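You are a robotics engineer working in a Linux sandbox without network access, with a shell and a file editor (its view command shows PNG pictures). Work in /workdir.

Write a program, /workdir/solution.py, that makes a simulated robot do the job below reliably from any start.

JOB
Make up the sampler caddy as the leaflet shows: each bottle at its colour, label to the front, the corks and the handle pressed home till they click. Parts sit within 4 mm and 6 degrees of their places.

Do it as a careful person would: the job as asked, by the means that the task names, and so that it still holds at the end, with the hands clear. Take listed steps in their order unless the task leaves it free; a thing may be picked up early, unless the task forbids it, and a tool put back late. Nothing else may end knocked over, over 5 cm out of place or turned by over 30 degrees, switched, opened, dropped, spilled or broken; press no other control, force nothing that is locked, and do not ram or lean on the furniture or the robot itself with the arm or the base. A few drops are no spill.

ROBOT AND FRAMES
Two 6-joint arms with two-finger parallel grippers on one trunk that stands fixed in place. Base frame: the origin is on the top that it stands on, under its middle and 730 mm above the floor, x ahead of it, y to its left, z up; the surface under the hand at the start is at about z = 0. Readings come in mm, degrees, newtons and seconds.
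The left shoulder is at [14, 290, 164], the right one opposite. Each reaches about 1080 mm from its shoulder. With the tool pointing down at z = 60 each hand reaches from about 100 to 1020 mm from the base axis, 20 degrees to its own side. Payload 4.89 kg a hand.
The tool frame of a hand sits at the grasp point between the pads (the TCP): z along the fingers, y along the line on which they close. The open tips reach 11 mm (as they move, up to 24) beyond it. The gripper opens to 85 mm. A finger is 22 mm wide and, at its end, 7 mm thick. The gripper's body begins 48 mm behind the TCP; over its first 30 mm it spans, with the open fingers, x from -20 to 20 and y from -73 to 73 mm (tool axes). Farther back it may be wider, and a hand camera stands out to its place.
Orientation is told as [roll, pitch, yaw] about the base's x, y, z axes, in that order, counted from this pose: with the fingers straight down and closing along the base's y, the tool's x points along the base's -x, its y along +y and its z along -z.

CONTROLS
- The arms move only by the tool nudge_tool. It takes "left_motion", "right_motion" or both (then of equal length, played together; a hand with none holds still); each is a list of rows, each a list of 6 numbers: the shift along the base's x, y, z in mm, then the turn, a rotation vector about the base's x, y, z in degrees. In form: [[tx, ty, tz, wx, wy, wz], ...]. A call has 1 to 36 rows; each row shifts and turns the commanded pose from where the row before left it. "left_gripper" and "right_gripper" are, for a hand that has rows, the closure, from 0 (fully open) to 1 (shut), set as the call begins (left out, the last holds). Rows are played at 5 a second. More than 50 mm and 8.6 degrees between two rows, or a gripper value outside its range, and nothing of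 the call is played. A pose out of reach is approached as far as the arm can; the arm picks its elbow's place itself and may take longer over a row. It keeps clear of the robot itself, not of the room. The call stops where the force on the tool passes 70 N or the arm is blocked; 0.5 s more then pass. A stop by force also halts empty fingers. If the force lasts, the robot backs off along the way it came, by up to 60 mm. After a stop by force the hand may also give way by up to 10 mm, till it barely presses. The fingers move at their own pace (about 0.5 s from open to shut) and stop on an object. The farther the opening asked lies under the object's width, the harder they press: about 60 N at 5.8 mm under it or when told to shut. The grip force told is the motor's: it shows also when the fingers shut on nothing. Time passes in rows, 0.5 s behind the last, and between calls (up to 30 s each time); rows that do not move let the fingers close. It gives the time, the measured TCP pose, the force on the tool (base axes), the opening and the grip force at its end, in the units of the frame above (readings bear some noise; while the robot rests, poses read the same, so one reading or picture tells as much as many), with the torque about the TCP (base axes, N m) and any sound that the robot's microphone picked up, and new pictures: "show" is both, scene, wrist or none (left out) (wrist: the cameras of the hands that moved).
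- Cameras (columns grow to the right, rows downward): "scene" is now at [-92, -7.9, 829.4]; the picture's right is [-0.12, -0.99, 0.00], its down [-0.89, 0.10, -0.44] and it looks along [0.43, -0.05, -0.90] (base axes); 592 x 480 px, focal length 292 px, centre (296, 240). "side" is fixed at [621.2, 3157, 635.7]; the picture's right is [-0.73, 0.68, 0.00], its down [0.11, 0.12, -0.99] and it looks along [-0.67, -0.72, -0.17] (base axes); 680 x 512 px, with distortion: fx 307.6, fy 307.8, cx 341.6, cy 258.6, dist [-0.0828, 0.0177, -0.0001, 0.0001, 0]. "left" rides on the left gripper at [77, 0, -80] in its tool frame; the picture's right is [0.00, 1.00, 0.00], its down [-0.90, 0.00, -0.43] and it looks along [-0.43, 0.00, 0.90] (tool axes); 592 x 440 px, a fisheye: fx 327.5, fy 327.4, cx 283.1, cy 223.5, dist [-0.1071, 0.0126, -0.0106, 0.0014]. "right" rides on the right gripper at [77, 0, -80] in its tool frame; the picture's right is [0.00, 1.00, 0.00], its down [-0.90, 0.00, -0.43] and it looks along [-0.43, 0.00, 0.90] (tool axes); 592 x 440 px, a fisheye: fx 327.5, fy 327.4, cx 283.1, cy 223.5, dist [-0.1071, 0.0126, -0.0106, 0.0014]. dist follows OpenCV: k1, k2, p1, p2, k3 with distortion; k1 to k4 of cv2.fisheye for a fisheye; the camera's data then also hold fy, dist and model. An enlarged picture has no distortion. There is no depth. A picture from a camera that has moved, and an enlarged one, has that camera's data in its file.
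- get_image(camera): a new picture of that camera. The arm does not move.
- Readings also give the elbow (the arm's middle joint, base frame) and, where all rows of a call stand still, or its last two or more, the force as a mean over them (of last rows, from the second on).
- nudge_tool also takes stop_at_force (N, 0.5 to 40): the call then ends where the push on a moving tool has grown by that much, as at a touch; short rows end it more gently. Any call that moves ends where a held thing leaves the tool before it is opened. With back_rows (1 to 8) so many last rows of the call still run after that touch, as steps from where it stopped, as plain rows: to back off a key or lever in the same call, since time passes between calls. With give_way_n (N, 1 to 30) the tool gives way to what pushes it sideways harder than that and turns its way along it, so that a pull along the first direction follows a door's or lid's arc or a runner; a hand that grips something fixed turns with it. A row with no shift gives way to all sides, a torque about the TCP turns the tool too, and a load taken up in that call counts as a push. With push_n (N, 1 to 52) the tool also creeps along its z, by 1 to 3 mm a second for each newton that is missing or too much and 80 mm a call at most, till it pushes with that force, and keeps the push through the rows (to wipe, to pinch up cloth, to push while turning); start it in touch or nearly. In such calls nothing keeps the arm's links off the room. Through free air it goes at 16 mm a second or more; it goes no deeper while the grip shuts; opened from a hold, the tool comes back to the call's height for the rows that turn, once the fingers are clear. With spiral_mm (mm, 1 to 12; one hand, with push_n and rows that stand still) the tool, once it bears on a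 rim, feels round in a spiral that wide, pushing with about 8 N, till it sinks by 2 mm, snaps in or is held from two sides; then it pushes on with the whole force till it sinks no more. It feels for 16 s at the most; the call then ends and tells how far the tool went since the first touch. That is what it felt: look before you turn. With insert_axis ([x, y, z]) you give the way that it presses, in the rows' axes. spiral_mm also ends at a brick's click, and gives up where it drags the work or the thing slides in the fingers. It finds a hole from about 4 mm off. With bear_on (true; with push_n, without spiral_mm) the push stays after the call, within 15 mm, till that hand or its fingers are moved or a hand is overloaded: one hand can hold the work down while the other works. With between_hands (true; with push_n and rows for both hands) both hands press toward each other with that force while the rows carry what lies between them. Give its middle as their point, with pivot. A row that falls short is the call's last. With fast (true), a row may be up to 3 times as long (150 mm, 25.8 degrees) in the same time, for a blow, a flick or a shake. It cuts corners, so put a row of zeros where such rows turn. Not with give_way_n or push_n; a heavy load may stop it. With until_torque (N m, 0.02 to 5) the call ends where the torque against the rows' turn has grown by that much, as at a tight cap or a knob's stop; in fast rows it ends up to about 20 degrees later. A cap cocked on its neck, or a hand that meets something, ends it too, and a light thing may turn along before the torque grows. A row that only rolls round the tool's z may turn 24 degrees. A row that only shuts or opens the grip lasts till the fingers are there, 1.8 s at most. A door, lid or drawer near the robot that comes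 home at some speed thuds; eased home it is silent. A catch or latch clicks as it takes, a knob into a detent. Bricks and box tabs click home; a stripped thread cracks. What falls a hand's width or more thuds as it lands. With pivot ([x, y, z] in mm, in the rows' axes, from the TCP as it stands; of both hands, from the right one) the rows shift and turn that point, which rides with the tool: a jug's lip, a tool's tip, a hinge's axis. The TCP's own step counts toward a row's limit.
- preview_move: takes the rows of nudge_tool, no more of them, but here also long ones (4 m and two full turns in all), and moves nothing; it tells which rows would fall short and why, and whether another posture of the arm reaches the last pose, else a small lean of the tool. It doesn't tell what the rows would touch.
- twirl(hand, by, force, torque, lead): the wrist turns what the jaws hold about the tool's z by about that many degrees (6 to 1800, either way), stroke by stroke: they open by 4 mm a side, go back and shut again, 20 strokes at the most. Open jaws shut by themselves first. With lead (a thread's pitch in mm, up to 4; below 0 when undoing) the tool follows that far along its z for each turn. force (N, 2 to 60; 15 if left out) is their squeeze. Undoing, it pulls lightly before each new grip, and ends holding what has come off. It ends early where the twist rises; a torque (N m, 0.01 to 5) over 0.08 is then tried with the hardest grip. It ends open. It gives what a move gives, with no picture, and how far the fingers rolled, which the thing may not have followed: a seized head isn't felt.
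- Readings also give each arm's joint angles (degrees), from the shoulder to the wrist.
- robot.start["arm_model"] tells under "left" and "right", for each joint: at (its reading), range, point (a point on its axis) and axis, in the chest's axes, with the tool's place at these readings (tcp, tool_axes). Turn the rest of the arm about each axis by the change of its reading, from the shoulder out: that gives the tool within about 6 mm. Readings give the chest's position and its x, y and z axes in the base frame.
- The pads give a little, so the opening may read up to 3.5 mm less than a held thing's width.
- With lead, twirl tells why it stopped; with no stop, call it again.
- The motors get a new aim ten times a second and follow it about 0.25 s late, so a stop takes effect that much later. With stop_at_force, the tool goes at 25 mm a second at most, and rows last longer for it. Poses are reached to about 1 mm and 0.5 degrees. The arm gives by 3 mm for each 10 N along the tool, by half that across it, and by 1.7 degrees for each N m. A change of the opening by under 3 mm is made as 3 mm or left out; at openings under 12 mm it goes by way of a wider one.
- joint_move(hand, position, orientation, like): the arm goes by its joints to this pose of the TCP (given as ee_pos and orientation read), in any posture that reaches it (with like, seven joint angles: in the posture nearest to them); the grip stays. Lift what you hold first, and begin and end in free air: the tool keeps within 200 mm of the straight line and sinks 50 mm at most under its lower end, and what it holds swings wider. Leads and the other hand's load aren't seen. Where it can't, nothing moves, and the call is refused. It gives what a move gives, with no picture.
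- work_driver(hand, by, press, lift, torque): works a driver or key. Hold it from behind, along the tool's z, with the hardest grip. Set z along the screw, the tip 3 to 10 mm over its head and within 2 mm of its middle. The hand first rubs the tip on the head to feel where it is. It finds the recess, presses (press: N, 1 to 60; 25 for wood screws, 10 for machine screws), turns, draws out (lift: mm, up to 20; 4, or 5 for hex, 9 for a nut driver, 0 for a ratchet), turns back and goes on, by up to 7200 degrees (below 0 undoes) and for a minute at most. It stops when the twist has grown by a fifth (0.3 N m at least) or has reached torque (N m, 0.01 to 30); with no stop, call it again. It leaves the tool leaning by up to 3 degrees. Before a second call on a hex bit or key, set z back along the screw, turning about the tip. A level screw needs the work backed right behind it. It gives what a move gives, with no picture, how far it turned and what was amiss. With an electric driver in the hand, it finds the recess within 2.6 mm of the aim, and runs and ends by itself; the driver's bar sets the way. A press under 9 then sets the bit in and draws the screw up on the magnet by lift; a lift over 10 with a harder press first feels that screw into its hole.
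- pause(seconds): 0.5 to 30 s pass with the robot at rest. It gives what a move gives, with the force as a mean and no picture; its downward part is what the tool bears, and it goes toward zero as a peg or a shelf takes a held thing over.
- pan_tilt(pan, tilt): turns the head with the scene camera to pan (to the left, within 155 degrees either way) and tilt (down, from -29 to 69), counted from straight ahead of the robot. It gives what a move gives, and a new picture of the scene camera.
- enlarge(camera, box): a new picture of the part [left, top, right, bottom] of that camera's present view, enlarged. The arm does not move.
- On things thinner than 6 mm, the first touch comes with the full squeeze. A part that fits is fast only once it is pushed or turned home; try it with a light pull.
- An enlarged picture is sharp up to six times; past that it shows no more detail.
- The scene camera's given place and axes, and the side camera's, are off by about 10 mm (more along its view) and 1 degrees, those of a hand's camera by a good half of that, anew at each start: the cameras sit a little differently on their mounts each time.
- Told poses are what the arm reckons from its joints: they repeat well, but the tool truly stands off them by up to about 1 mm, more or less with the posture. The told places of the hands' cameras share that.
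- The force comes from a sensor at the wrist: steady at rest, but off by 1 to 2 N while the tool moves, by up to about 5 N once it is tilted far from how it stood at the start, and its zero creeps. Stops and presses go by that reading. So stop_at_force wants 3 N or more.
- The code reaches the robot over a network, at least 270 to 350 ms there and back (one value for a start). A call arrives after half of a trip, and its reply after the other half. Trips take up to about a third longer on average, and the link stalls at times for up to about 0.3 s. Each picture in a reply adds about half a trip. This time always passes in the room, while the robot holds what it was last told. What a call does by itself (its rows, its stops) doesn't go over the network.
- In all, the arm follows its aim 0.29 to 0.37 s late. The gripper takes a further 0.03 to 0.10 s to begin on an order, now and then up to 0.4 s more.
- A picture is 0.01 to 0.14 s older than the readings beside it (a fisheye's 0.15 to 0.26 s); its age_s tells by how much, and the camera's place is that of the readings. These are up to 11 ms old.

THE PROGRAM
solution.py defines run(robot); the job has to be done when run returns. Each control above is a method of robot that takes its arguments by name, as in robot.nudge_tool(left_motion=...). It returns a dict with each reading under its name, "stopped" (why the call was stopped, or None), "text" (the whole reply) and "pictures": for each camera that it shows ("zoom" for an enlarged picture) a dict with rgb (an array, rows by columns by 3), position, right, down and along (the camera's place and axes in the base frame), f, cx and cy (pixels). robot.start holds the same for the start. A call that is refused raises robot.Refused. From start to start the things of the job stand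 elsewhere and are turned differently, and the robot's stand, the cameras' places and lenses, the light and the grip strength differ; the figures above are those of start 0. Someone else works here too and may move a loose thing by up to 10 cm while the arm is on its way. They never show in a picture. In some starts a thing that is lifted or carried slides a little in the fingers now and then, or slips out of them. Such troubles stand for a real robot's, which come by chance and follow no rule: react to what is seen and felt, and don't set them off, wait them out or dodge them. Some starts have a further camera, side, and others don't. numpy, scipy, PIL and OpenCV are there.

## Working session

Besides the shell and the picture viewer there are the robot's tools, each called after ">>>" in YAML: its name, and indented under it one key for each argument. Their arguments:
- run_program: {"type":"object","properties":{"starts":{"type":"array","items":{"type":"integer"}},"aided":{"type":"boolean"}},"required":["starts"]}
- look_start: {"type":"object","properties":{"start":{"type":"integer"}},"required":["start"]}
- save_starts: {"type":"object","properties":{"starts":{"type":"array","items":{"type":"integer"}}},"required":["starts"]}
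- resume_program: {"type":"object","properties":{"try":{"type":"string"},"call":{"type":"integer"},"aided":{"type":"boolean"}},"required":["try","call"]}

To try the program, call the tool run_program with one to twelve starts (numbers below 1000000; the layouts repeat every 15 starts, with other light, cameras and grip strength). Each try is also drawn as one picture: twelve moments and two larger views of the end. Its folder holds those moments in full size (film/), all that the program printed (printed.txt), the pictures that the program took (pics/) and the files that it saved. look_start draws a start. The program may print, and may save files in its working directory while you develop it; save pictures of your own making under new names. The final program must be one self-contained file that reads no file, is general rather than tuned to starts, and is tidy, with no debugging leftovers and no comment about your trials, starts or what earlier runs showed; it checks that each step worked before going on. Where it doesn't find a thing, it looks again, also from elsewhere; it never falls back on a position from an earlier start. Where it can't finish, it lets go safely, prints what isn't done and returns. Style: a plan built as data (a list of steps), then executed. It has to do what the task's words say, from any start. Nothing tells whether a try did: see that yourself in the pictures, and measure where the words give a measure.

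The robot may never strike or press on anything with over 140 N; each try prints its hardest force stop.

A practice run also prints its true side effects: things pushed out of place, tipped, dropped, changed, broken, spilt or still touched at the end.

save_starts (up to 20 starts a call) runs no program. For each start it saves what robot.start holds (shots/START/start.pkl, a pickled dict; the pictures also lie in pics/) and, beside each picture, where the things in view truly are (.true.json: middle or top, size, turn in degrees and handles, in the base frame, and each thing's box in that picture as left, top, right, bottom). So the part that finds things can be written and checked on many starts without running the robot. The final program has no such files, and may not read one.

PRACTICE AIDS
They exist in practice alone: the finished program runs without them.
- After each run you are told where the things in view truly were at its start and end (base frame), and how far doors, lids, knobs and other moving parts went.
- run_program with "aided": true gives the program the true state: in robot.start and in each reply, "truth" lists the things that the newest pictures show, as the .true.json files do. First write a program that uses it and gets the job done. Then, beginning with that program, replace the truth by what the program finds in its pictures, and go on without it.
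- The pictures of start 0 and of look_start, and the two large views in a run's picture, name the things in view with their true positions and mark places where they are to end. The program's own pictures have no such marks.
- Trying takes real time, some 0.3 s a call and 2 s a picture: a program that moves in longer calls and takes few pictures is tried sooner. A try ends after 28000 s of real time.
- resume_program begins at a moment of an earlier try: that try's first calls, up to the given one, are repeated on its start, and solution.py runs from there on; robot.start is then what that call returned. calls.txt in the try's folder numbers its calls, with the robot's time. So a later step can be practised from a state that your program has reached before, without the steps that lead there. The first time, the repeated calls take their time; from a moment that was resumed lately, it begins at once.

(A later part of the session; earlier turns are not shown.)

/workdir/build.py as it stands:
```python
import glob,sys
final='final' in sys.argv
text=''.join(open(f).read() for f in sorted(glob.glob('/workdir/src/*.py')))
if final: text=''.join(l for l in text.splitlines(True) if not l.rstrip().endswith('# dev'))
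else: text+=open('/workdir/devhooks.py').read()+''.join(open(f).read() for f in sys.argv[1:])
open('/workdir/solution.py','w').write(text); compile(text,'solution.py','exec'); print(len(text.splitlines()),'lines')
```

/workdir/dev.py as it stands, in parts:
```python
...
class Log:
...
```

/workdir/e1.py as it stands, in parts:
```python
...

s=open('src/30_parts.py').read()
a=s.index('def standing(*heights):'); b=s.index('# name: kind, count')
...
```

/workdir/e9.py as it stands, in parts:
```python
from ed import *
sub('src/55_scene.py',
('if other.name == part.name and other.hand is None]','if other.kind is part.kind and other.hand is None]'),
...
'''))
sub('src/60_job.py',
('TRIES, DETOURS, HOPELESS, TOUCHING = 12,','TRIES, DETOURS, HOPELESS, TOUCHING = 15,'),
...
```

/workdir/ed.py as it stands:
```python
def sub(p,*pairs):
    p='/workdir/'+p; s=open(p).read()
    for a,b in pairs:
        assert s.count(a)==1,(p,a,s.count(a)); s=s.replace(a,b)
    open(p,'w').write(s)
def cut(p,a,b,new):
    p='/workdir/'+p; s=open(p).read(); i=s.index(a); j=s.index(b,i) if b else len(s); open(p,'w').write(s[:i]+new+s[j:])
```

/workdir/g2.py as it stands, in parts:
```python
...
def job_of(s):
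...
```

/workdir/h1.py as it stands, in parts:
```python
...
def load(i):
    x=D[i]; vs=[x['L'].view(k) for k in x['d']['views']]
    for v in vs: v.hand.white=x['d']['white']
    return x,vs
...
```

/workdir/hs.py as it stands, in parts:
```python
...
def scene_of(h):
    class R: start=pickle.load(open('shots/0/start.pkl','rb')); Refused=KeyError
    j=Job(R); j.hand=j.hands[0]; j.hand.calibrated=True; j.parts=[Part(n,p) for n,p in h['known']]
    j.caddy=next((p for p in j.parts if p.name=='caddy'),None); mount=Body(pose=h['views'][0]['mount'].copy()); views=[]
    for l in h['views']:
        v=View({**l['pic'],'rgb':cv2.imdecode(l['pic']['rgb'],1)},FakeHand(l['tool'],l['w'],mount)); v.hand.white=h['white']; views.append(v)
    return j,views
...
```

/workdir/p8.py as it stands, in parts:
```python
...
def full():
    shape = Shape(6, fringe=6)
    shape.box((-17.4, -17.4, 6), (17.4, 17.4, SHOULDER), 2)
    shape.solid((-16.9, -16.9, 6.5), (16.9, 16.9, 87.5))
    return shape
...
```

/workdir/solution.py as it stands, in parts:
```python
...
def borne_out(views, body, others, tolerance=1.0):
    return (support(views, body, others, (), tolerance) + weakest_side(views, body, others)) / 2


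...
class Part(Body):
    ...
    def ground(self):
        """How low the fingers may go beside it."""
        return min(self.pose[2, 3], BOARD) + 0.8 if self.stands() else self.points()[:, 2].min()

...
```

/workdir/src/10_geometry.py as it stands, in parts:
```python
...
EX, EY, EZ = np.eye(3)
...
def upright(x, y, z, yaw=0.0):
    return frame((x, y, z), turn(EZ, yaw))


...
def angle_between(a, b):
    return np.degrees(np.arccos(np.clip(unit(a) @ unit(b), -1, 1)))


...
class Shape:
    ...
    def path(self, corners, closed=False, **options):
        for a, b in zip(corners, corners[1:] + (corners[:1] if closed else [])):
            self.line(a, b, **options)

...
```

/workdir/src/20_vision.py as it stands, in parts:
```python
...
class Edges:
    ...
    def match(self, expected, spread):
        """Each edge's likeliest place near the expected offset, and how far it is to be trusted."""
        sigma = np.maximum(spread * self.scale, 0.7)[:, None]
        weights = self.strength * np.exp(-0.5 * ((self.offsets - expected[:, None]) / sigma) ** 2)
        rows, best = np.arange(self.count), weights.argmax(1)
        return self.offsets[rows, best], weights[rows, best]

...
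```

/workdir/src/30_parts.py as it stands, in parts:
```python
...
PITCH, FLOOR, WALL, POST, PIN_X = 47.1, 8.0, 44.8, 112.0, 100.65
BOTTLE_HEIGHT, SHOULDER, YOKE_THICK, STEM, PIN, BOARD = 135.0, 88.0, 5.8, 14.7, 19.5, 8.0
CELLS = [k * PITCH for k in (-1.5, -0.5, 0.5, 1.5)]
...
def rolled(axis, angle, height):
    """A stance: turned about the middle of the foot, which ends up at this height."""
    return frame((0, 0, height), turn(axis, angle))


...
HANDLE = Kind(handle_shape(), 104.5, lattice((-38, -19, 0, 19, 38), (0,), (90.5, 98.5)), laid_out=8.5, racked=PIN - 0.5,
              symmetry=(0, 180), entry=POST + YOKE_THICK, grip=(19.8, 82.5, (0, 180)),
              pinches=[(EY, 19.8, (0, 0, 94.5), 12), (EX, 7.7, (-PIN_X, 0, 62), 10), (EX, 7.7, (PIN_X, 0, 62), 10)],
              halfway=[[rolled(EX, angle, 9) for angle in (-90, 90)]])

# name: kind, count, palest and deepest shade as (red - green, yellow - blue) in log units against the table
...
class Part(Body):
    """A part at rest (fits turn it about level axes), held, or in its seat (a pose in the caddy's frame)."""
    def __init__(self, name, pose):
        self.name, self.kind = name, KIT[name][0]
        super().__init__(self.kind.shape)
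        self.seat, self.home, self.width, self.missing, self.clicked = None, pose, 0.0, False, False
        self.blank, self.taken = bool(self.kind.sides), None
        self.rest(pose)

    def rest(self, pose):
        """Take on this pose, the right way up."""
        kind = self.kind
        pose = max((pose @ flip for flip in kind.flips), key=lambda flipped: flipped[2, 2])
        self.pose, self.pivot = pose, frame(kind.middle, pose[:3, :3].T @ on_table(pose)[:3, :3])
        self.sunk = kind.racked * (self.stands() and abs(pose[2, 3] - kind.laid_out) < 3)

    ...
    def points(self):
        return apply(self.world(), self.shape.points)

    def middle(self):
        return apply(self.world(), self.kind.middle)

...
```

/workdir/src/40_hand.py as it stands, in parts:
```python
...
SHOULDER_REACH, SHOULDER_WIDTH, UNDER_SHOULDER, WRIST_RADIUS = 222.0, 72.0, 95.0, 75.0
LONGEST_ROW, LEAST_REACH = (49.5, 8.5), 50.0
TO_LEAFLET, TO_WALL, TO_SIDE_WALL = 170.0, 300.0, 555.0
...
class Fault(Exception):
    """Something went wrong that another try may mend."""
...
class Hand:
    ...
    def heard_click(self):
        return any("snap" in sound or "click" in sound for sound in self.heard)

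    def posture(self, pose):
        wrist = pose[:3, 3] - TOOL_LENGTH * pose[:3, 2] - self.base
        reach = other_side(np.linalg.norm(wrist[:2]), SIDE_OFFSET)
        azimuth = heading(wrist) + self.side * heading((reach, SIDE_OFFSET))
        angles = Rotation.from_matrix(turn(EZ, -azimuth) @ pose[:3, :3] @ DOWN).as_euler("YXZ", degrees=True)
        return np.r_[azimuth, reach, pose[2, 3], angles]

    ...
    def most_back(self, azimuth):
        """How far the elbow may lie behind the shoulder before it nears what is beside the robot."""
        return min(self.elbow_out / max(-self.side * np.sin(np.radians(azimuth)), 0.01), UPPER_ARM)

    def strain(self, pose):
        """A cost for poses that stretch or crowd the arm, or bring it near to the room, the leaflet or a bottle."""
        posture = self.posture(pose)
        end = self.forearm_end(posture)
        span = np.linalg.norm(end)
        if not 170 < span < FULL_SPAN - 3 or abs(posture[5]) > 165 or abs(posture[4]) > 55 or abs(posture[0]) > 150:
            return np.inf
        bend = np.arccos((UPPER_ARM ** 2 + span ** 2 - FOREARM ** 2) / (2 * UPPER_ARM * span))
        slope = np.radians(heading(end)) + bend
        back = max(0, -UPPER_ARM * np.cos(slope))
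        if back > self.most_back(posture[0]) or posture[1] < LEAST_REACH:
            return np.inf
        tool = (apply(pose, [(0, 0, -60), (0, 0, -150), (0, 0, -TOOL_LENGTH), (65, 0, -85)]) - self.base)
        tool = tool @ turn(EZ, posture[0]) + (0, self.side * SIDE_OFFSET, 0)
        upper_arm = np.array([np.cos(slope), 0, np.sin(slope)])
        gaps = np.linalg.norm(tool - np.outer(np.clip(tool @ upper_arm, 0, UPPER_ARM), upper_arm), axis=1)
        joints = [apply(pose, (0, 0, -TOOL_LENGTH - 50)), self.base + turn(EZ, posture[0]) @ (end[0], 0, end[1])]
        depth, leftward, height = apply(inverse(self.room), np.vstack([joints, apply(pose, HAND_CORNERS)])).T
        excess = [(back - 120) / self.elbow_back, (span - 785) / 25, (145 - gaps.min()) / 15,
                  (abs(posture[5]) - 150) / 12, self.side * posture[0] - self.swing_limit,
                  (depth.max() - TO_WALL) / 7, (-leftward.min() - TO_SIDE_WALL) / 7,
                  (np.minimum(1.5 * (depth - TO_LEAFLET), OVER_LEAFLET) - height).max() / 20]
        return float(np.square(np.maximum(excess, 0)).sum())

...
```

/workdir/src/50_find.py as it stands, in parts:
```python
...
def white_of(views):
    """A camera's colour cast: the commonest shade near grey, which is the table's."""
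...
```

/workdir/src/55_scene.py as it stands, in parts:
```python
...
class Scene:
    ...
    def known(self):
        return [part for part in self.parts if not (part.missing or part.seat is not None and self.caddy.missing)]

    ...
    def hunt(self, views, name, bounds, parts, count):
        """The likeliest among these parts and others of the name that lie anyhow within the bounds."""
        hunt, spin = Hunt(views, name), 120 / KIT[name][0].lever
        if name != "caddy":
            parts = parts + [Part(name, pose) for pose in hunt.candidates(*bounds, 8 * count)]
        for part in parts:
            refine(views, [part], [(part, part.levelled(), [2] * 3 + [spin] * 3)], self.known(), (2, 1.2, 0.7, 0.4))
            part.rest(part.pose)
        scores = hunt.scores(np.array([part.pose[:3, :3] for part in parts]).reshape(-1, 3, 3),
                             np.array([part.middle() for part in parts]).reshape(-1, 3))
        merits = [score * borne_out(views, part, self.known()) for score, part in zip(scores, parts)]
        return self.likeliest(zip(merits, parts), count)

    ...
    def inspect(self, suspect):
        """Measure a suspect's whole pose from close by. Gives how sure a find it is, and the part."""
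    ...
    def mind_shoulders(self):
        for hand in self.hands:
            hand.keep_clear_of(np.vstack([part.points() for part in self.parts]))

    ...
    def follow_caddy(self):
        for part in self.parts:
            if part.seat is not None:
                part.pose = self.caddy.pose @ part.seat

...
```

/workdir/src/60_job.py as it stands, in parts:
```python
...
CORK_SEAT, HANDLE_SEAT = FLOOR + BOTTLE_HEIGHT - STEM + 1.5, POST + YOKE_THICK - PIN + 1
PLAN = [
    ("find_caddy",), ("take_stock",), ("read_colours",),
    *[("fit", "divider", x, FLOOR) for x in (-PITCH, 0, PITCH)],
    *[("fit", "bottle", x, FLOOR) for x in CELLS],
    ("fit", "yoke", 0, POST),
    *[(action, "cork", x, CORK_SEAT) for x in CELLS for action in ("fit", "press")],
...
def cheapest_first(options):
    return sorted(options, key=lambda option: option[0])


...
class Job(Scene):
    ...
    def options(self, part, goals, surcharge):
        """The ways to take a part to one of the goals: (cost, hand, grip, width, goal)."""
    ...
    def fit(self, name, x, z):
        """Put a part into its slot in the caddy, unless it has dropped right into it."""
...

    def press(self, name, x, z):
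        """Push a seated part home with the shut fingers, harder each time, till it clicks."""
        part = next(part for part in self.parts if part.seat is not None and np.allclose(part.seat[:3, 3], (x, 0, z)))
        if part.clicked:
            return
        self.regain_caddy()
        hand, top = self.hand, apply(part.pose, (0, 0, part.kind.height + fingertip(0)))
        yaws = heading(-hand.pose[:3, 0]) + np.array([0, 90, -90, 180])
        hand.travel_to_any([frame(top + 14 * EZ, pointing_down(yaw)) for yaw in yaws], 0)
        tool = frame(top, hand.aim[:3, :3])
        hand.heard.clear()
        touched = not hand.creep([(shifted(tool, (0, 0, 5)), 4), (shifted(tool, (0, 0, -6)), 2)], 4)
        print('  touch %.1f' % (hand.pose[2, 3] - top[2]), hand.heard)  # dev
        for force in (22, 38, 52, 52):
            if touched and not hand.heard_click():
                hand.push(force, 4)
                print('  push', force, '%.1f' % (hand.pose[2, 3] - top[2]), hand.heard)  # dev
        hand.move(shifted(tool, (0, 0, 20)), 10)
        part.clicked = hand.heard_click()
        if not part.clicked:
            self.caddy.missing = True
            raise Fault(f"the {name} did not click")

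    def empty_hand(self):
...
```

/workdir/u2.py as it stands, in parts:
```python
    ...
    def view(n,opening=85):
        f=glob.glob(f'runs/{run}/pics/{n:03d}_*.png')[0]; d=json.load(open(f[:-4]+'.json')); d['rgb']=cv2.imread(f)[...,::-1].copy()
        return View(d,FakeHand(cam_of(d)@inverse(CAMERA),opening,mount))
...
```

```bash
cd /workdir && sed -n 290,440p runs/031_start169/full.txt | grep -v 'fits\|track caddy\|spot' | cut -c1-330 | awk '/PREVIEW/{n++; if(n>3)next} !/PREVIEW/{if(n>3)print "   ...",n,"previews"; n=0} {print}' | head -40; echo ======; sed -n 786,1040p runs/031_start174/full.txt | grep -v 'fits\|track caddy\|spot' | cut -c1-330 | awk '/PREVIEW/{n++; if(n>2)next} !/PREVIEW/{if(n>2)print "   ...",n,"previews"; n=0} {print}' | tail -22
```

```text
   PREVIEW left hand would fall short: row 11, 12, 13, 14, 15, 16, 17, 18 (row 11: the arm would meet the robot's body; short by 5.0 mm and 7.0 degrees; no clear posture reaches the last pose from here; it does with the tool turned by [-13.0, -7.0, -1.0] degrees about the base axes)
  [1315] v139 inspect handle q=0.27 [ 75.2   55.26 135.6 ]  vs truth [-402.07  410.43  129.77] yaw -32.5 tilt 96
   PREVIEW left hand would fall short: row 1, 2, 3, 4, 5, 6, 7, 8, 9, 10, 11, 12, 13, 14, 15, 16, 17, 18, 19, 20, 21 (row 1: the arm would meet the robot's body; short by 12.0 mm and 2.0 degrees; another posture of the arm reaches the last pose)
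choose handle 27.1 left 7.7 lean 30 25 [147.75 120.     9.  ]
  [1338] v140 rest handle q=0.77 [ 374.39 -359.82   19.64] moved [-0.89 -0.1  -0.02 -0.   -0.    0.09] vs truth [-0.2  -0.95 -0.34] yaw -0.4 tilt 96
fit the handle at 0 mm: the handle has something in the way
  [1401] v148 inspect handle q=0.39 [ 374.13 -358.64   19.9 ]  vs truth [ 0.56  0.16 -0.01] yaw -0.5 tilt 96
  [1419] v151 inspect handle q=0.13 [ 554.97 -335.55   47.14]  vs truth [81.42 10.5  13.48] yaw -1.5 tilt 96
  [1436] v154 inspect handle q=0.44 [ 373.72 -358.78   19.76]  vs truth [ 0.15 -0.02 -0.23] yaw -0.5 tilt 96
  [1521] v164 inspect handle q=0.14 [ 373.77 -360.34   12.16]  vs truth [ 0.34 -1.13 -4.75] yaw 0.1 tilt 96
   PREVIEW left hand would fall short: row 8, 9, 10, 11, 12, 13 (row 8: the arm would meet the robot's body; short by 6.0 mm and 4.0 degrees; no clear posture reaches the last pose from here; it does with the tool turned by [-13.0, 7.0, -1.0] degrees about the base axes)
   PREVIEW left hand would fall short: row 11, 12, 13, 14, 15, 16 (row 11: the arm would meet the robot's body; short by 7.0 mm and 7.0 degrees; no clear posture reaches the last pose from here)
   PREVIEW left hand would fall short: row 13, 14, 15, 16, 17, 18, 19 (row 13: the arm would meet the robot's body; short by 10.0 mm and 7.0 degrees; no clear posture reaches the last pose from here)
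   ... 15 previews
  [1549] v167 inspect handle q=0.29 [ 69.86  44.41 122.05]  vs truth [-404.97  401.79  121.43] yaw -38.1 tilt 96
   PREVIEW left hand would fall short: row 2, 3, 4, 5, 6, 7, 8, 9, 10, 11, 12, 13, 14, 15, 16, 17, 18, 19 (row 2: the arm would meet the robot's body; short by 20.0 mm and 2.0 degrees; another posture of the arm reaches the last pose)
   PREVIEW left hand would fall short: row 2, 3, 4, 5, 6, 7, 8, 9, 10, 11, 12, 13, 14, 15, 16, 17, 18 (row 2: the arm would meet the robot's body; short by 20.0 mm and 2.0 degrees; another posture of the arm reaches the last pose)
   PREVIEW left hand would fall short: row 2, 3, 4, 5, 6, 7, 8, 9, 10, 11, 12, 13, 14, 15, 16, 17, 18, 19, 20, 21, 22 (row 2: the arm would meet the robot's body; short by 4.0 mm and 1.0 degrees; another posture of the arm reaches the last pose)
   ... 30 previews
   [1565] left at [-21.4  84.2 290.9] off [453.26 168.55 229.1    4.9   18.42  24.24] f [ 0.2 -0.2  0.2] w 85.1  {}
   PREVIEW left hand would fall short: row 1, 2, 3, 4, 5, 6, 7, 8, 9, 10, 11, 12, 13, 14, 15, 16, 17, 20, 21 (row 1: the arm would meet the robot's body; short by 12.0 mm and 2.0 degrees; another posture of the arm reaches the last pose)
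   PREVIEW left hand would fall short: row 1, 2, 3, 4, 5, 6, 7, 8, 9, 10, 11, 12, 13, 14, 15, 16, 17, 18 (row 1: the arm would meet the robot's body; short by 12.0 mm and 1.0 degrees; another posture of the arm reaches the last pose)
   PREVIEW left hand would fall short: row 1, 2, 3, 4, 5, 6, 7, 8, 9, 10, 11, 12, 13, 14, 15, 16, 17, 18, 19, 20, 21 (row 1: the arm would meet the robot's body; short by 6.0 mm and 2.0 degrees; another posture of the arm reaches the last pose)
   ... 30 previews
   [1577] left at [-21.5  84.3 290.8] off [453.36 168.45 229.2    4.93  18.52  24.24] f [0.5 0.2 0.1] w 85.1  {}
   PREVIEW left hand would fall short: row 1, 2, 3, 4, 5, 6, 7, 8, 9, 10, 11, 12, 13, 14, 15, 16, 17, 20, 21 (row 1: the arm would meet the robot's body; short by 12.0 mm and 2.0 degrees; another posture of the arm reaches the last pose)
   PREVIEW left hand would fall short: row 1, 2, 3, 4, 5, 6, 7, 8, 9, 10, 11, 12, 13, 14, 15, 16, 17, 18 (row 1: the arm would meet the robot's body; short by 12.0 mm and 1.0 degrees; another posture of the arm reaches the last pose)
   PREVIEW left hand would fall short: row 1, 2, 3, 4, 5, 6, 7, 8, 9, 10, 11, 12, 13, 14, 15, 16, 17, 18, 19, 20, 21 (row 1: the arm would meet the robot's body; short by 6.0 mm and 2.0 degrees; another posture of the arm reaches the last pose)
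   ... 30 previews
   [1590] left at [-21.5  84.3 290.8] off [453.36 168.45 229.2    4.93  18.52  24.24] f [ 0.3 -0.1  0.5] w 85.1  {}
fit the handle at 0 mm: the handle cannot be found
   PREVIEW left hand would fall short: row 1, 2, 3, 4, 5, 6, 7, 8, 9, 10, 11, 12, 13, 14, 15, 16, 17 (row 1: the arm would meet the robot's body; short by 12.0 mm and 2.0 degrees; another posture of the arm reaches the last pose)
   PREVIEW left hand would fall short: row 1, 2, 3, 4, 5, 6, 7, 8, 9, 10, 11, 12, 13, 14, 15, 16 (row 1: the arm would meet the robot's body; short by 12.0 mm and 1.0 degrees; another posture of the arm reaches the last pose)
   PREVIEW left hand would fall short: row 1, 2, 3, 4, 5, 6, 7, 8, 9, 10, 11, 12, 13, 14, 15, 16, 17, 18, 19, 20, 21 (row 1: the arm would meet the robot's body; short by 6.0 mm and 2.0 degrees; another posture of the arm reaches the last pose)
======
   PREVIEW left hand would fall short: row 1, 2, 3, 4, 5, 6, 7, 8, 9, 10, 11, 12, 13, 14 (row 1: the arm would meet the robot's body; short by 11.0 mm and 1.0 degrees; another posture of the arm reaches the last pose)
   ... 30 previews
   [4124] left at [-38.6  56.9 355.7] off [470.46 196.05 164.3    2.58   4.51  54.06] f [-0.8 -1.2  0.4] w 85.1  {}
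   PREVIEW left hand would fall short: row 1, 2, 3, 4, 5, 6, 7, 8, 9, 10, 11, 12, 13, 14 (row 1: the arm would meet the robot's body; short by 11.0 mm and 2.0 degrees; another posture of the arm reaches the last pose)
   PREVIEW left hand would fall short: row 1, 2, 3, 4, 5, 6, 7, 8, 9, 10, 11, 12, 13, 14 (row 1: the arm would meet the robot's body; short by 11.0 mm and 1.0 degrees; another posture of the arm reaches the last pose)
   ... 30 previews
   [4137] left at [-38.6  56.9 355.7] off [470.46 196.05 164.3    2.58   4.51  54.06] f [-0.8 -1.4  0.7] w 85.1  {}
   PREVIEW left hand would fall short: row 1, 2, 3, 4, 5, 6, 7, 8, 9, 10 (row 1: the arm would meet the robot's body; short by 12.0 mm and 1.0 degrees; another posture of the arm reaches the last pose)
   PREVIEW left hand would fall short: row 1, 2, 3, 4, 5, 6, 7, 8, 9 (row 1: the arm would meet the robot's body; short by 12.0 mm and 0.0 degrees; another posture of the arm reaches the last pose)
   ... 30 previews
   [4150] left at [-38.6  56.9 355.7] off [470.46 196.05 164.3    2.58   4.51  54.06] f [-0.7 -1.   0.6] w 85.1  {}
   PREVIEW left hand would fall short: row 1, 2, 3, 4, 5, 6, 7, 8, 9, 10 (row 1: the arm would meet the robot's body; short by 12.0 mm and 1.0 degrees; another posture of the arm reaches the last pose)
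   PREVIEW left hand would fall short: row 1, 2, 3, 4, 5, 6, 7, 8, 9 (row 1: the arm would meet the robot's body; short by 12.0 mm and 0.0 degrees; another posture of the arm reaches the last pose)
   ... 30 previews
   [4163] left at [-38.6  56.9 355.7] off [470.46 196.05 164.3    2.58   4.51  54.06] f [-0.4 -1.1  0.4] w 85.1  {}
   PREVIEW left hand would fall short: row 1, 2, 3, 4, 5, 6, 7, 8, 9, 10 (row 1: the arm would meet the robot's body; short by 12.0 mm and 1.0 degrees; another posture of the arm reaches the last pose)
   PREVIEW left hand would fall short: row 1, 2, 3, 4, 5, 6, 7, 8, 9 (row 1: the arm would meet the robot's body; short by 12.0 mm and 0.0 degrees; another posture of the arm reaches the last pose)
   ... 30 previews
   [4176] left at [-38.6  56.9 355.7] off [470.46 196.05 164.3    2.58   4.51  54.06] f [-0.7 -1.3  0.5] w 85.1  {}
fit the handle at 0 mm: the handle cannot be found
   PREVIEW left hand would fall short: row 1, 2, 3, 4, 5, 6, 7, 8, 9, 10, 11, 12, 13, 14, 15, 16, 17, 18, 19, 20, 21 (row 1: the arm would meet the robot's body; short by 8.0 mm and 2.0 degrees; another posture of the arm reaches the last pose)
   PREVIEW left hand would fall short: row 1, 2, 3, 4, 5, 6, 7, 8, 9, 10, 11, 12, 13, 14, 15, 16, 17, 18, 19, 20 (row 1: the arm would meet the robot's body; short by 9.0 mm and 2.0 degrees; another posture of the arm reaches the last pose)
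```

```bash
cd /workdir && python3 - <<'E'
import glob,re,os,numpy as np,pickle
for d in sorted(glob.glob('/workdir/runs/0*')):
    r=os.path.basename(d); f=d+'/full.txt'
    if int(r[:3])<17 or not os.path.exists(f): continue
    seen=[]
    for l in open(f):
        m=re.match(r'\s+\[(\d+)\] (\w+) at \[(.*?)\] off \[(.*?)\](.*)',l)
        if m and 'left the tool' not in l:
            p=np.array(m[3].split(),float); o=np.array(m[4].split(),float)
            if np.linalg.norm(o[:3])>30 and not any(np.linalg.norm(p-q)<10 for q in seen): seen.append(p); print(r,m[1],m[2],p,o[:3].round(),m[5][:130])
xs=[]
for f in sorted(glob.glob('/workdir/runs/0[23]*/log.pkl')):
    L=pickle.load(open(f,'rb'))
    xs+=[(round(v['tool'][0,3]),round(v['tool'][1,3]),round(v['tool'][2,3])) for v in L['views'] if v['tool'][0,3]<60]
print(len(xs),sorted(set(xs)))
E
```

```text
017_start48 2310 left [220.6 -50.4  24.7] [-32. -18.  26.]  f [0.3 1.5 4. ] w 58.0  {}
017_start56 882 left [349.6  30.4  76.9] [ 0.  1. 36.]  f [-0.4  0.3  2.1] w 4.8 stopped in row 4 (left hand): it sank and bears again, or is held from two sides; the commanded pose is 
017_start56 1166 right [170.2  32.8 285.8] [ 128. -206.  668.]  f [-0.4 -2.1 -1.2] w 50.0 stopped in row 9 (right hand): the arm was blocked (upper arm on something outside); the commanded pose
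017_start56 1168 right [170.6  33.3 313.4] [ 142. -253.  717.]  f [-0.1 -2.3 -1.5] w 50.0 stopped in row 4 (right hand): the arm was blocked (upper arm on something outside); the commanded pose
017_start56 1171 right [175.5  45.5 317.6] [ 138. -265.  712.]  f [-0.5 -1.4 -1.3] w 50.0 stopped in row 3 (right hand): the arm was blocked (upper arm on something outside); the commanded pose
017_start56 1173 right [178.2  45.  355.4] [ 135. -264.  675.]  f [-0.6 -1.5 -1.2] w 50.0 stopped in row 6 (right hand): the arm was blocked (upper arm on something outside); the commanded pose
017_start56 1176 right [183.7  57.  358.8] [ 129. -276.  671.]  f [-0.3 -2.  -1.4] w 50.0 stopped in row 3 (right hand): the arm was blocked (upper arm on something outside); the commanded pose
017_start56 1178 right [189.8  51.2 389.9] [ 123. -270.  640.]  f [-0.4 -1.5 -1.3] w 50.0 stopped in row 4 (right hand): the arm was blocked (upper arm on something outside); the commanded pose
017_start56 1182 right [198.5  61.9 398.7] [ 115. -281.  631.]  f [-0.5 -1.7 -1. ] w 50.0 stopped in row 3 (right hand): the arm was blocked (upper arm on something outside); the commanded pose
017_start56 1184 right [206.9  53.8 437.8] [ 106. -273.  592.]  f [-0.8 -1.1 -1.5] w 50.0 stopped in row 5 (right hand): the arm was blocked (upper arm on something outside); the commanded pose
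017_start56 1186 right [213.6  64.2 442.8] [  99. -283.  587.]  f [-0.7 -1.5 -0.8] w 50.0 stopped in row 3 (right hand): the arm was blocked (upper arm on something outside); the commanded pose
017_start56 1189 right [226.8  63.8 488.9] [  86. -283.  541.]  f [-0.8 -1.3 -1. ] w 50.0 stopped in row 5 (right hand): the arm was blocked (upper arm on something outside); the commanded pose
017_start56 1192 right [236.7  47.6 543.6] [  76. -267.  486.]  f [-0.3 -1.1 -1.7] w 50.0 stopped in row 6 (right hand): the arm was blocked (upper arm on something outside); the commanded pose
017_start56 1194 right [244.3  56.3 554.4] [  69. -276.  476.]  f [-0.3 -1.2 -0.9] w 50.0 stopped in row 4 (right hand): the arm was blocked (upper arm on something outside); the commanded pose
017_start56 1197 right [262.1  34.4 641. ] [  51. -254.  389.]  f [-0.8 -1.5 -1. ] w 50.0 stopped in row 7 (right hand): the arm was blocked (upper arm on something outside); the commanded pose
018_start70 172 left [369.8 -75.   81.7] [-1. -1. 35.]  f [0. 0. 1.] w 4.8 stopped in row 4 (left hand): it sank and bears again, or is held from two sides; the commanded pose is now th
018_start72 138 left [296.7 -10.   76.4] [ 1.  3. 36.]  f [ 2.1 -2.8  6.7] w 4.9  {'the left tool went since the first touch': [-1.3, -2.2, -0.6]}
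018_start74 130 left [378.1 -74.9  76. ] [ 0.  1. 35.]  f [-1.   0.2  1.4] w 4.9 stopped in row 4 (left hand): it sank and bears again, or is held from two sides; the commanded pose is 
018_start74 179 left [334.2 -87.2  76.5] [ 0. -1. 35.]  f [-0.7  0.1  1.3] w 4.9 stopped in row 4 (left hand): it sank and bears again, or is held from two sides; the commanded pose is 
018_start75 137 left [341.7 -68.   76.4] [-2.  3. 35.]  f [1.4 4.4 5. ] w 4.8  {'the left tool went since the first touch': [1.5, -1.7, -0.5]}
018_start75 229 left [ 378.6 -152.    77.3] [-0.  0. 36.]  f [-0.9 -0.9 -0.4] w 4.8 stopped in row 4 (left hand): it sank and bears again, or is held from two sides; the commanded pose is 
018_start77 270 right [ 301.3 -133.6   78.2] [ 1.  1. 35.]  f [ 5.9 -4.1 16.1] w 5.2  {'the right tool went since the first touch': [-1.5, -0.7, -0.2]}
018_start78 144 left [365.2  13.7  76.2] [-2.  2. 35.]  f [1.7 3.7 5.1] w 4.8  {'the left tool went since the first touch': [2.0, -1.4, -0.4]}
018_start78 209 left [362.9 -33.1  77. ] [-1.  1. 35.]  f [1.2 4.3 5.6] w 4.8  {'the left tool went since the first touch': [1.0, -1.6, -0.4]}
018_start80 185 left [335.5 -62.2  82.9] [ 2.  1. 35.]  f [ 0.9 -5.3  7.7] w 4.7  {'the left tool went since the first touch': [-2.0, -0.8, -0.5]}
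018_start80 249 left [378.6 -81.1  84.4] [ 2.  1. 35.]  f [ 3.6 -3.3  7.3] w 4.7  {'the left tool went since the first touch': [-1.7, -1.2, -0.5]}
018_start84 1306 left [297.7  10.2  69.5] [-1. -1. 35.]  f [-0.8 -0.6  0.3] w 4.7 stopped in row 4 (left hand): it sank and bears again, or is held from two sides; the commanded pose is 
018_start84 1383 left [413.6  -3.3 141.3] [-1.  2. 33.]  f [-0.5  3.2  6.3] w 20.3  {'the left tool went since the first touch': [0.6, -1.9, 0.1]}
020_start72 185 left [340.2 -11.7  76.2] [ 2.  1. 35.]  f [ 3.9 -1.8  6.1] w 4.9  {'the left tool went since the first touch': [-2.0, -1.5, -0.4]}
020_start73 137 left [386.4 -47.7  77.1] [ 1.  0. 36.]  f [-0.5 -0.3  0.7] w 4.8 stopped in row 4 (left hand): it sank and bears again, or is held from two sides; the commanded pose is 
020_start84 222 left [279.8 -31.4  77.5] [-0.  0. 35.]  f [ 0.2 -0.1  0.7] w 4.7 stopped in row 4 (left hand): it sank and bears again, or is held from two sides; the commanded pose is 
020_start90 235 left [ 380.  -152.1   77.3] [-1.  2. 35.]  f [3.7 0.6 5.3] w 4.8  {'the left tool went since the first touch': [1.1, -1.8, -0.3]}
020_start91 415 left [422.7 -83.8 138.8] [-2.  2. 33.]  f [-1.1  2.8  5.5] w 20.7  {'the left tool went since the first touch': [2.0, -1.4, 0.0]}
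020_start92 195 left [318.4 -93.3  77.9] [ 1.  2. 35.]  f [-0.3  0.6  0.8] w 4.9 stopped in row 4 (left hand): it sank and bears again, or is held from two sides; the commanded pose is 
020_start93 173 left [360.6 -29.3  75.9] [-0.  0. 35.]  f [-0.2  0.3  1. ] w 4.8 stopped in row 4 (left hand): it sank and bears again, or is held from two sides; the commanded pose is 
020_start93 235 left [353.7 -77.3  75.3] [ 2.  1. 35.]  f [ 0.6 -3.5  8.2] w 4.8  {'the left tool went since the first touch': [-1.8, -0.6, -0.6]}
020_start97 234 left [348.5 -10.8  81.8] [-0. -2. 36.]  f [-0.9  0.   0.6] w 4.8 stopped in row 4 (left hand): it sank and bears again, or is held from two sides; the commanded pose is 
020_start98 219 left [239.  -85.1  77.5] [-0.  1. 35.]  f [-0.2  0.4  1.2] w 4.8 stopped in row 4 (left hand): it sank and bears again, or is held from two sides; the commanded pose is 
020_start98 436 left [214.6 -85.4 141.8] [-2.  1. 62.]  f [ 1.4 -1.3 -0.6] w 20.3 stopped in row 4 (left hand): it sank and bears again, or is held from two sides; the commanded pose is
023_start120 187 left [ 360.3 -107.4   77. ] [-2.  2. 35.]  f [3.1 4.4 7.7] w 4.8  {'the left tool went since the first touch': [1.6, -1.4, -0.4]}
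023_start125 187 left [336.4 -63.1  75.8] [ 1.  0. 35.]  f [ 0.6 -6.1  6.5] w 4.8  {'the left tool went since the first touch': [-2.0, -0.2, -0.3]}
023_start127 450 left [371.9  -1.8 141.8] [-2.  1. 33.]  f [-4.9  2.9  6. ] w 20.7  {'the left tool went since the first touch': [1.8, -1.1, 0.2]}
024_start136 302 left [401.5 -64.2  75.2] [ 2.  2. 35.]  f [ 2.3 -4.1  5.6] w 4.8  {'the left tool went since the first touch': [-1.9, -1.8, -0.4]}
024_start137 2419 left [184.1  70.3  80.5] [ -3.  -2. -40.]  f [ 0.1 -1.7  1.5] w 47.6  {}
024_start139 575 left [332.6 -23.7  78.4] [ 0. -1. 36.]  f [0.7 0.  1.8] w 4.8 stopped in row 4 (left hand): it sank and bears again, or is held from two sides; the commanded pose is now
024_start139 1317 left [299.5 -58.1  74.8] [-1.  2. 35.]  f [6.4 2.5 8. ] w 4.8  {'the left tool went since the first touch': [1.2, -1.7, -0.4]}
024_start141 973 right [137.6 -50.   49. ] [-22.   0.  32.]  f [ 0.  -0.4 -0.7] w 68.4  {}
024_start143 706 left [176.  -16.5  75.6] [-1.  4. 35.]  f [ 5.5 -1.4  7.7] w 4.8  {'the left tool went since the first touch': [-0.2, -2.4, -0.5]}
024_start143 1018 left [ 230.2 -125.9   72.8] [-30. -17.  23.]  f [ 1.8 -0.9  0.1] w 50.4  {}
024_start143 1296 left [146.9 -20.2 141.6] [-0.  2. 41.]  f [3.  3.9 4.9] w 20.4  {'the left tool went since the first touch': [0.4, -1.6, 0.0]}
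024_start145 568 left [408.3 -42.5  69.3] [ 0. -1. 35.]  f [ 0.3  1.6 -0.3] w 4.7 stopped in row 4 (left hand): it sank and bears again, or is held from two sides; the commanded pose is 
024_start148 560 right [338.6 -87.8 260.9] [ -5. -11. -87.]  f [-0.1 -0.3  0.5] w 85.1 stopped in row 19 (right hand): the arm was blocked (forearm on something outside); the commanded pose 
029_start151 259 left [329.8  -2.5  70. ] [-1. -1. 35.]  f [-1.4 -0.5  1.9] w 4.8 stopped in row 4 (left hand): it sank and bears again, or is held from two sides; the commanded pose is 
029_start151 322 left [373.9 -25.9  75.8] [ 2.  1. 35.]  f [ 3.3 -3.1  7.4] w 4.8  {'the left tool went since the first touch': [-1.9, -1.3, -0.4]}
029_start152 474 left [301.5 -78.9  70.7] [ 0. -1. 35.]  f [ 1.7 -0.4  0.7] w 4.7 stopped in row 4 (left hand): it sank and bears again, or is held from two sides; the commanded pose is 
029_start153 3896 left [350.3 -77.9  78.1] [ 0.  3. 36.]  f [1.2 2.3 5.6] w 4.8  {'the left tool went since the first touch': [0.2, -2.4, -1.6]}
029_start154 843 left [322.  -11.8  70.6] [ 0. -1. 35.]  f [-0.2 -0.2  0. ] w 4.8 stopped in row 4 (left hand): it sank and bears again, or is held from two sides; the commanded pose is 
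029_start154 1673 left [151.6 -13.6  52.8] [-16. -29.  16.]  f [-1.3  2.8  1.3] w 49.9  {}
029_start157 698 left [354.2 -30.9  70.2] [-1. -0. 35.]  f [-0.2 -0.3  0.9] w 4.7 stopped in row 4 (left hand): it sank and bears again, or is held from two sides; the commanded pose is 
029_start158 267 left [ 352.1 -316.8   62.5] [-33.  -2.  22.]  f [ 1.8  0.1 -1.5] w 72.3  {}
029_start158 990 left [288.2 -72.5  67.2] [ 0. -0. 35.]  f [0.1 0.  0.7] w 4.8 stopped in row 4 (left hand): it sank and bears again, or is held from two sides; the commanded pose is now
029_start159 132 left [371.4 -28.4  76. ] [ 0.  0. 35.]  f [0.5 0.  1. ] w 4.8 stopped in row 4 (left hand): it sank and bears again, or is held from two sides; the commanded pose is now
029_start159 288 left [325.4  -8.6  67.1] [-0. -1. 36.]  f [ 0.8 -0.1 -0.5] w 4.8 stopped in row 4 (left hand): it sank and bears again, or is held from two sides; the commanded pose is 
029_start159 696 right [126.6  13.6 208.1] [-38.  67. -16.]  f [-1.8  1.5 -0.1] w 19.2  {}
029_start159 772 right [278.5 -13.9  70.6] [ 1.  0. 35.]  f [0.4 2.8 6.9] w 5.2  {'the right tool went since the first touch': [-1.2, -0.4, -0.5]}
031_start169 127 left [365.6   7.   77.5] [-1.  0. 36.]  f [ 0.2 -0.9  0.3] w 4.8 stopped in row 4 (left hand): it sank and bears again, or is held from two sides; the commanded pose is 
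031_start169 174 left [332.5 -24.7  77.4] [ 0. -0. 35.]  f [ 0.  -0.4  0.3] w 4.8 stopped in row 4 (left hand): it sank and bears again, or is held from two sides; the commanded pose is 
031_start169 221 left [297.8 -56.2  77.6] [-0. -0. 35.]  f [-0.3  0.7  0.9] w 4.8 stopped in row 4 (left hand): it sank and bears again, or is held from two sides; the commanded pose is 
031_start169 376 left [315.6 -42.2 140.3] [ 1.  0. 34.]  f [1.9 1.1 4. ] w 20.7  {'the left tool went since the first touch': [-0.5, -0.5, 0.2]}
031_start169 1565 left [-21.4  84.2 290.9] [453. 169. 229.]  f [ 0.2 -0.2  0.2] w 85.1  {}
031_start171 230 left [256.8 -27.5  75.9] [-1.  1. 35.]  f [4.2 2.1 5.5] w 4.8  {'the left tool went since the first touch': [0.7, -1.5, -0.5]}
031_start174 4111 left [-39.2  56.6 355.8] [471. 196. 164.]  f [-0.2 -0.8  0.5] w 85.1  {}
100 [(-143, 256, 378), (-113, 182, 266), (-108, 180, 408), (-91, 122, 413), (-64, -185, 277), (-57, 104, 265), (-47, 58, 353), (-43, 168, 233), (-42, 176, 251), (-40, 126, 233), (-40, 146, 230), (-39, 176, 252), (-38, 92, 232), (-36, 147, 244), (-36, 167, 266), (-35, 121, 241), (-21, 139, 296), (-20, 123, 315), (-19, 124, 315), (-18, 123, 314), (-18, 124, 315), (-9, 154, 248), (-9, 182, 248), (-8, -138, 204), (-8, 87, 224), (-4, -38, 253), (-2, 158, 198), (-1, 170, 202), (1, -93, 275), (4, -185, 221), (4, -96, 218), (8, -111, 206), (8, 96, 309), (13, 139, 237), (15, -159, 255), (21, 86, 242), (22, 80, 217), (22, 125, 314), (23, 98, 211), (24, 124, 310), (25, 225, 212), (26, -160, 249), (26, -159, 249), (26, -120, 248), (26, -120, 249), (26, 40, 249), (26, 80, 249), (26, 102, 209), (28, -98, 240), (29, -212, 256), (30, 51, 242), (30, 124, 216), (30, 184, 198), (32, 162, 207), (33, 188, 219), (33, 199, 218), (34, 129, 217), (34, 188, 214), (35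, -42, 248), (35, -34, 218), (35, 162, 209), (36, -127, 202), (37, -128, 248), (38, -207, 249), (39, 7, 249), (39, 150, 226), (40, 104, 199), (41, 101, 249), (43, 96, 237), (43, 161, 221), (44, -70, 236), (44, -4, 250), (44, 30, 248), (44, 236, 95), (46, 133, 217), (47, 124, 231), (47, 130, 202), (47, 141, 200), (48, -99, 266), (48, 2, 229), (48, 188, 256), (48, 237, 95), (49, 40, 217), (50, -201, 216), (50, 74, 217), (50, 80, 216), (50, 162, 228), (51, 5, 231), (51, 40, 223), (52, 13, 211), (52, 79, 217), (53, 110, 211), (54, 79, 217), (55, -114, 236), (56, 92, 210), (56, 142, 279), (58, 48, 216), (59, 35, 222)]
```

```bash
cd /workdir && cat > g8.py <<'E'
from g2 import *
def filled(s):
    j=job_of(s); B=dict(zip(CELLS,['lemon bottle','melon bottle','pistachio bottle','aniseed bottle']))
    for st in PLAN[:-2]:
        if st[0]!='fit': continue
        n=B[st[2]] if st[1]=='bottle' else st[1]; part=[p for p in j.parts if p.name==n and p.seat is None][0]; part.seat=upright(st[2],0,st[3]); part.sunk=0
    j.follow_caddy(); j.mind_shoulders(); return j
if __name__=='__main__':
  for s in (6,0):
    j=filled(s); h=[p for p in j.parts if p.name=='handle'][0]
    seats=[j.caddy.pose@upright(0,0,HANDLE_SEAT,sp) for sp in (0,180)]
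    for yaw in (0,60,120,180,240,300):
        h.rest(upright(300,170,0,yaw)@rolled(EX,90,9))
        o=cheapest_first(j.options(h,seats,0))[:3]
        print(s,yaw,[(round(c),hd.name[0],w,round(angle_between((h.pose@g)[:3,2],-EZ)),round(angle_between((goal@g)[:3,2],-EZ))) for c,hd,g,w,goal in o])
E
python3 g8.py; sed -n 272,290p runs/031_start171/full.txt | cut -c1-200
```

```text
6 0 [(54, 'l', 7.7, 45, 45), (54, 'l', 7.7, 45, 45), (55, 'l', 7.7, 55, 35)]
6 60 [(28, 'l', 7.7, 35, 55), (28, 'l', 7.7, 35, 55), (30, 'l', 7.7, 25, 65)]
6 120 [(80, 'l', 7.7, 25, 65), (86, 'r', 7.7, 25, 65)]
6 180 [(34, 'r', 7.7, 35, 55), (36, 'r', 7.7, 25, 65)]
6 240 [(34, 'r', 7.7, 35, 55), (36, 'r', 7.7, 25, 65), (38, 'r', 7.7, 35, 55)]
6 300 [(28, 'l', 7.7, 55, 35), (29, 'l', 7.7, 55, 35), (54, 'l', 7.7, 45, 45)]
0 0 [(28, 'l', 7.7, 45, 45), (28, 'l', 7.7, 45, 45), (28, 'l', 7.7, 55, 35)]
0 60 [(28, 'l', 7.7, 35, 55), (34, 'r', 7.7, 35, 55), (36, 'r', 7.7, 25, 65)]
0 120 [(27, 'l', 7.7, 45, 45), (28, 'l', 7.7, 45, 45), (28, 'l', 7.7, 35, 55)]
0 180 [(27, 'l', 7.7, 45, 45), (28, 'l', 7.7, 45, 45), (28, 'l', 7.7, 35, 55)]
0 240 [(33, 'r', 7.7, 45, 45), (34, 'r', 7.7, 35, 55), (35, 'r', 7.7, 35, 55)]
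0 300 [(28, 'l', 7.7, 45, 45), (28, 'l', 7.7, 45, 45), (28, 'l', 7.7, 55, 35)]
choose handle 24.21 left 7.7 lean 15 15 [386.12 205.25   9.  ]
  [1310] v130 rest handle q=0.83 [ 426.14 -294.07   22.84] moved [-0.36 -0.54  0.02 -0.    0.01 -0.01] vs truth [ 0.95 -0.3   0.5 ] yaw 0.1 tilt 89
  grasp error [-0.28 -0.32 -1.01  0.09  0.06  0.12] 7.6 48.1 [ 0.3  0.2 -0.3]
fit the handle at 0 mm: the handle has to be set down and taken afresh
  set down handle [314.75 186.13   9.  ] [24. 24. 24.]
     NEW PLACE caddy handle [359.0, 160.0, 48.0] 60.0 tilt 90
     fits 99 99 99 99 99 99 99 99 99 99 99 99 99 55 99 55 99 61 99 59 98 60 99 57 99
  [1333] v132 roll handle q=0.00 [313.65 185.66  43.02] moved [-0.21 -0.48 -0.11 -0.    0.05  0.05] vs truth [ 0.04 -0.23 -4.9 ] yaw 0.3 tilt 90
     fits 32 33 33 32 38 38 30 31 38 36 06 08 09 10 09 12 18 16
     fits 32 70 70
  [1333] v131 held handle q=0.70 [315.87 185.43  50.21] moved [ 1.87 -1.48 -2.94 -1.45  2.08  1.58] vs truth [ 1.38 -1.87  0.42] yaw -1.6 tilt 90 SLIDE [-0.   -0.33  4.94]
  down at [ 1.11  0.3   7.97 -0.15  0.23 -0.2 ] [0.1 0.7 0.7]
     NEW PLACE caddy handle [355.0, 165.0, 11.0] 61.0 tilt 91
   spot handle 0.079 [352.87 156.89  18.3 ] [-0.22 29.78] vs truth [-2.13 -8.11  7.3 ]
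   spot handle 0.057 [367.54 159.68  39.23] [-0.72 76.6 ] vs truth [ 8.54 -0.32 -8.77]
   spot handle 0.044 [375.53 148.85  48.38] [-0.91 96.13] vs truth [ 16.53 -11.15   0.38]
   spot handle 0.335 [355.53 164.65  11.33] [-0.02 12.59] vs truth [ 0.53 -0.35  0.33]
  [1406] v140 inspect handle q=0.82 [309.61 189.58  11.81]  vs truth [ 0.6  -0.2  -0.32] yaw 0.7 tilt 91
choose handle 24.24 left 7.7 lean 34 35 [314.75 186.13   9.  ]
```

```bash
cd /workdir && python3 - <<'E'
from ed import *
sub('src/30_parts.py',('''              symmetry=(0, 180), entry=POST + YOKE_THICK, grip=(19.8, 82.5, (0, 180)),
              pinches=[(EY, 19.8, (0, 0, 94.5), 12), (EX, 7.7, (-PIN_X, 0, 62), 10), (EX, 7.7, (PIN_X, 0, 62), 10)],
              halfway=[[rolled(EX, angle, 9) for angle in (-90, 90)]])
''','''              symmetry=(0, 180), entry=POST + YOKE_THICK, grip=(19.8, 82.5, (0, 180)),
              pinches=[(EY, 19.8, (0, 0, 94.5), 12)])
'''))
sub('src/40_hand.py',("LONGEST_ROW, LEAST_REACH = (49.5, 8.5), 50.0","LONGEST_ROW, LEAST_REACH, BEHIND_TRUNK = (49.5, 8.5), 50.0, 10.0"),
("        if back > self.most_back(posture[0]) or posture[1] < LEAST_REACH:","        if back > self.most_back(posture[0]) or posture[1] < LEAST_REACH or pose[0, 3] < BEHIND_TRUNK:"))
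sub('src/60_job.py',('''        part = next(part for part in self.parts if part.seat is not None and np.allclose(part.seat[:3, 3], (x, 0, z)))
        if part.clicked:
''','''        if not self.seated_at(x, z):
            self.fit(name, x, z)
        part, = self.seated_at(x, z)
        if part.clicked:
'''),('''        part.clicked = hand.heard_click()
        if not part.clicked:
            self.caddy.missing = True
            raise Fault(f"the {name} did not click")
''','''        part.clicked, part.presses = hand.heard_click(), part.presses + 1
        if not part.clicked:
            self.caddy.missing = True
            if part.presses > 1:
                part.seat, part.missing = None, True
            raise Fault(f"the {name} did not click")
'''),('''    def press(self, name, x, z):
''','''    def seated_at(self, x, z):
        return [part for part in self.parts if part.seat is not None and np.allclose(part.seat[:3, 3], (x, 0, z))]

    def press(self, name, x, z):
'''))
sub('src/30_parts.py',("        self.blank, self.taken = bool(self.kind.sides), None\n","        self.blank, self.taken, self.presses = bool(self.kind.sides), None, 0\n"))
E
cat > r3.py <<'E'
# cork inspections from the logs
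from hs import *
import builtins
P=builtins.print
def cases():
    for f in sorted(glob.glob('/workdir/runs/0[123]*/log.pkl')):
        run=os.path.basename(os.path.dirname(f))
        if int(run[:3])<15: continue
        L=Log(run)
        for k,ft in enumerate(L.fits):
            if ft['tag']=='inspect' and ft['name']=='cork': yield run,k
def one(a):
    run,k=a; builtins.print=lambda *a:None; L=Log(run); ft=L.fits[k]; V=L.log['views']; e=ft['view']
    first=next(f for f in L.fits if f['name']=='caddy')['view']
    j,views=scene_of(dict(known=[(n,p) for n,p,h in ft['others'] if not h],views=V[e-2:e+1],white=white_of([L.view(i) for i in range(first-4,first)])))
    j.look_round=lambda *a:views; q,p=j.inspect(Part('cork',ft['pose']))
    t=min([t for v in V[e-2:e+1] for t in v['truth'] if 'cork' in t['name']] or [dict(centre=[0,0,0],tilt=-1)],key=lambda t:np.linalg.norm(p.middle()-t['centre']))
    return '%s v%d was %.2f now %.2f err %.0f tilt %.0f/%d low %.0f'%(run,e,ft['q'],q,np.linalg.norm(p.middle()-t['centre']),angle_between(p.pose[:3,2],EZ),t['tilt'],p.points()[:,2].min())
if __name__=='__main__':
    from multiprocessing import Pool
    cv2.setNumThreads(1)
    with Pool(2) as p:
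        for r in p.map(one,list(cases()),1): P(r)
E
time python3 r3.py
```

```text
017_start48 v361 was 0.98 now 0.98 err 1 tilt 0/0 low 27
017_start53 v101 was 0.93 now 0.93 err 0 tilt 180/180 low 0
017_start53 v111 was 0.70 now 0.60 err 137 tilt 86/0 low 73
017_start53 v114 was 0.63 now 0.63 err 134 tilt 84/0 low 67
017_start53 v117 was 0.93 now 0.86 err 1 tilt 90/90 low 1
017_start56 v159 was 0.78 now 0.78 err 1 tilt 45/45 low 24
020_start92 v59 was 0.97 now 0.97 err 1 tilt 0/0 low 14
023_start120 v94 was 0.88 now 0.86 err 1 tilt 1/0 low 14
023_start121 v69 was 0.96 now 0.96 err 1 tilt 0/0 low 14
023_start123 v70 was 0.95 now 0.93 err 1 tilt 0/0 low 14
023_start125 v66 was 0.96 now 0.95 err 0 tilt 0/0 low 13
023_start132 v69 was 0.97 now 0.97 err 0 tilt 0/0 low 14
031_start165 v69 was 0.85 now 0.93 err 0 tilt 180/180 low 9
031_start169 v74 was 0.97 now 0.97 err 0 tilt 0/0 low 14
031_start169 v83 was 0.95 now 0.96 err 0 tilt 0/0 low 13
031_start171 v77 was 0.88 now 0.88 err 1 tilt 60/60 low 23
031_start171 v90 was 0.98 now 0.98 err 1 tilt 0/0 low 5
031_start174 v160 was 0.89 now 0.89 err 1 tilt 60/60 low 1
031_start174 v173 was 0.42 now 0.48 err 9 tilt 20/60 low 18
031_start174 v176 was 0.91 now 0.90 err 2 tilt 60/60 low 24
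031_start174 v186 was 0.98 now 0.98 err 1 tilt 0/0 low 5
real	0m33.606s
user	1m2.737s
sys	0m1.596s
```

```bash
cd /workdir && python3 - <<'E'
from ed import *
sub('src/55_scene.py',('''        merits = [score * borne_out(views, part, self.known()) for score, part in zip(scores, parts)]
''','''        merits = [score * borne_out(views, part, self.known()) * (0.7 if part.ground() < -3 else 1)
                  for score, part in zip(scores, parts)]
'''))
E
python3 r3.py | awk '{print $1,$2,$6,$8,$10}' | tr '\n' ';'; echo; python3 g2.py | cut -c1-150 | sed -n '4p;7,9p'; python3 build.py final; python3 unused.py; awk 'length>120' solution.py; cp solution.py old/final_v11.py; cp -r src old/src_v11
```

```text
017_start48 v361 0.98 1 0/0;017_start53 v101 0.93 0 180/180;017_start53 v111 0.60 137 86/0;017_start53 v114 0.63 134 84/0;017_start53 v117 0.86 1 90/90;017_start56 v159 0.78 1 45/45;020_start92 v59 0.97 1 0/0;023_start120 v94 0.86 1 1/0;023_start121 v69 0.96 1 0/0;023_start123 v70 0.93 1 0/0;023_start125 v66 0.95 0 0/0;023_start132 v69 0.97 0 0/0;031_start165 v69 0.93 0 180/180;031_start169 v74 0.97 0 0/0;031_start169 v83 0.96 0 0/0;031_start171 v77 0.88 1 60/60;031_start171 v90 0.98 1 0/0;031_start174 v160 0.89 1 60/60;031_start174 v173 0.48 9 20/60;031_start174 v176 0.90 2 60/60;031_start174 v186 0.98 1 0/0;
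3 14 [284.  12.] 15 lim 47 div 0.4 div 0.2 div 0.5 lem 3.4 mel 1.7 pis 0.1 ani 4.2 yok 0.1 cor 0.6 cor 2.6 cor 0.1 cor 1.4 han 0.1
6 14 [204. -21.] 17 lim 9 div 0.3 div 0.1 div 0.4 lem 4.1 mel 7.7R pis 0.5 ani 6.0 yok 0.1 cor 0.5 cor 2.7 cor 0.0 cor 1.0 han 0.1
7 14 [243.   1.] 3 lim 90 div 0.6 div 0.3 div 0.5 lem 5.1 mel 1.4 pis 0.4 ani 4.5 yok 0.2 cor 0.7 cor 2.5 cor 0.2 cor 1.5 han 0.3
8 14 [215. -26.] 14 lim 13 div 0.4 div 0.2 div 0.5 lem 3.6 mel 2.9 pis 0.4 ani 6.4 yok 0.2 cor 0.5 cor 2.7 cor 0.0 cor 1.2 han 0.2
1959 lines
unused ['run', '__post_init__']
choose {'cost'}
undefined {'fault'}
attrs never read set()
```

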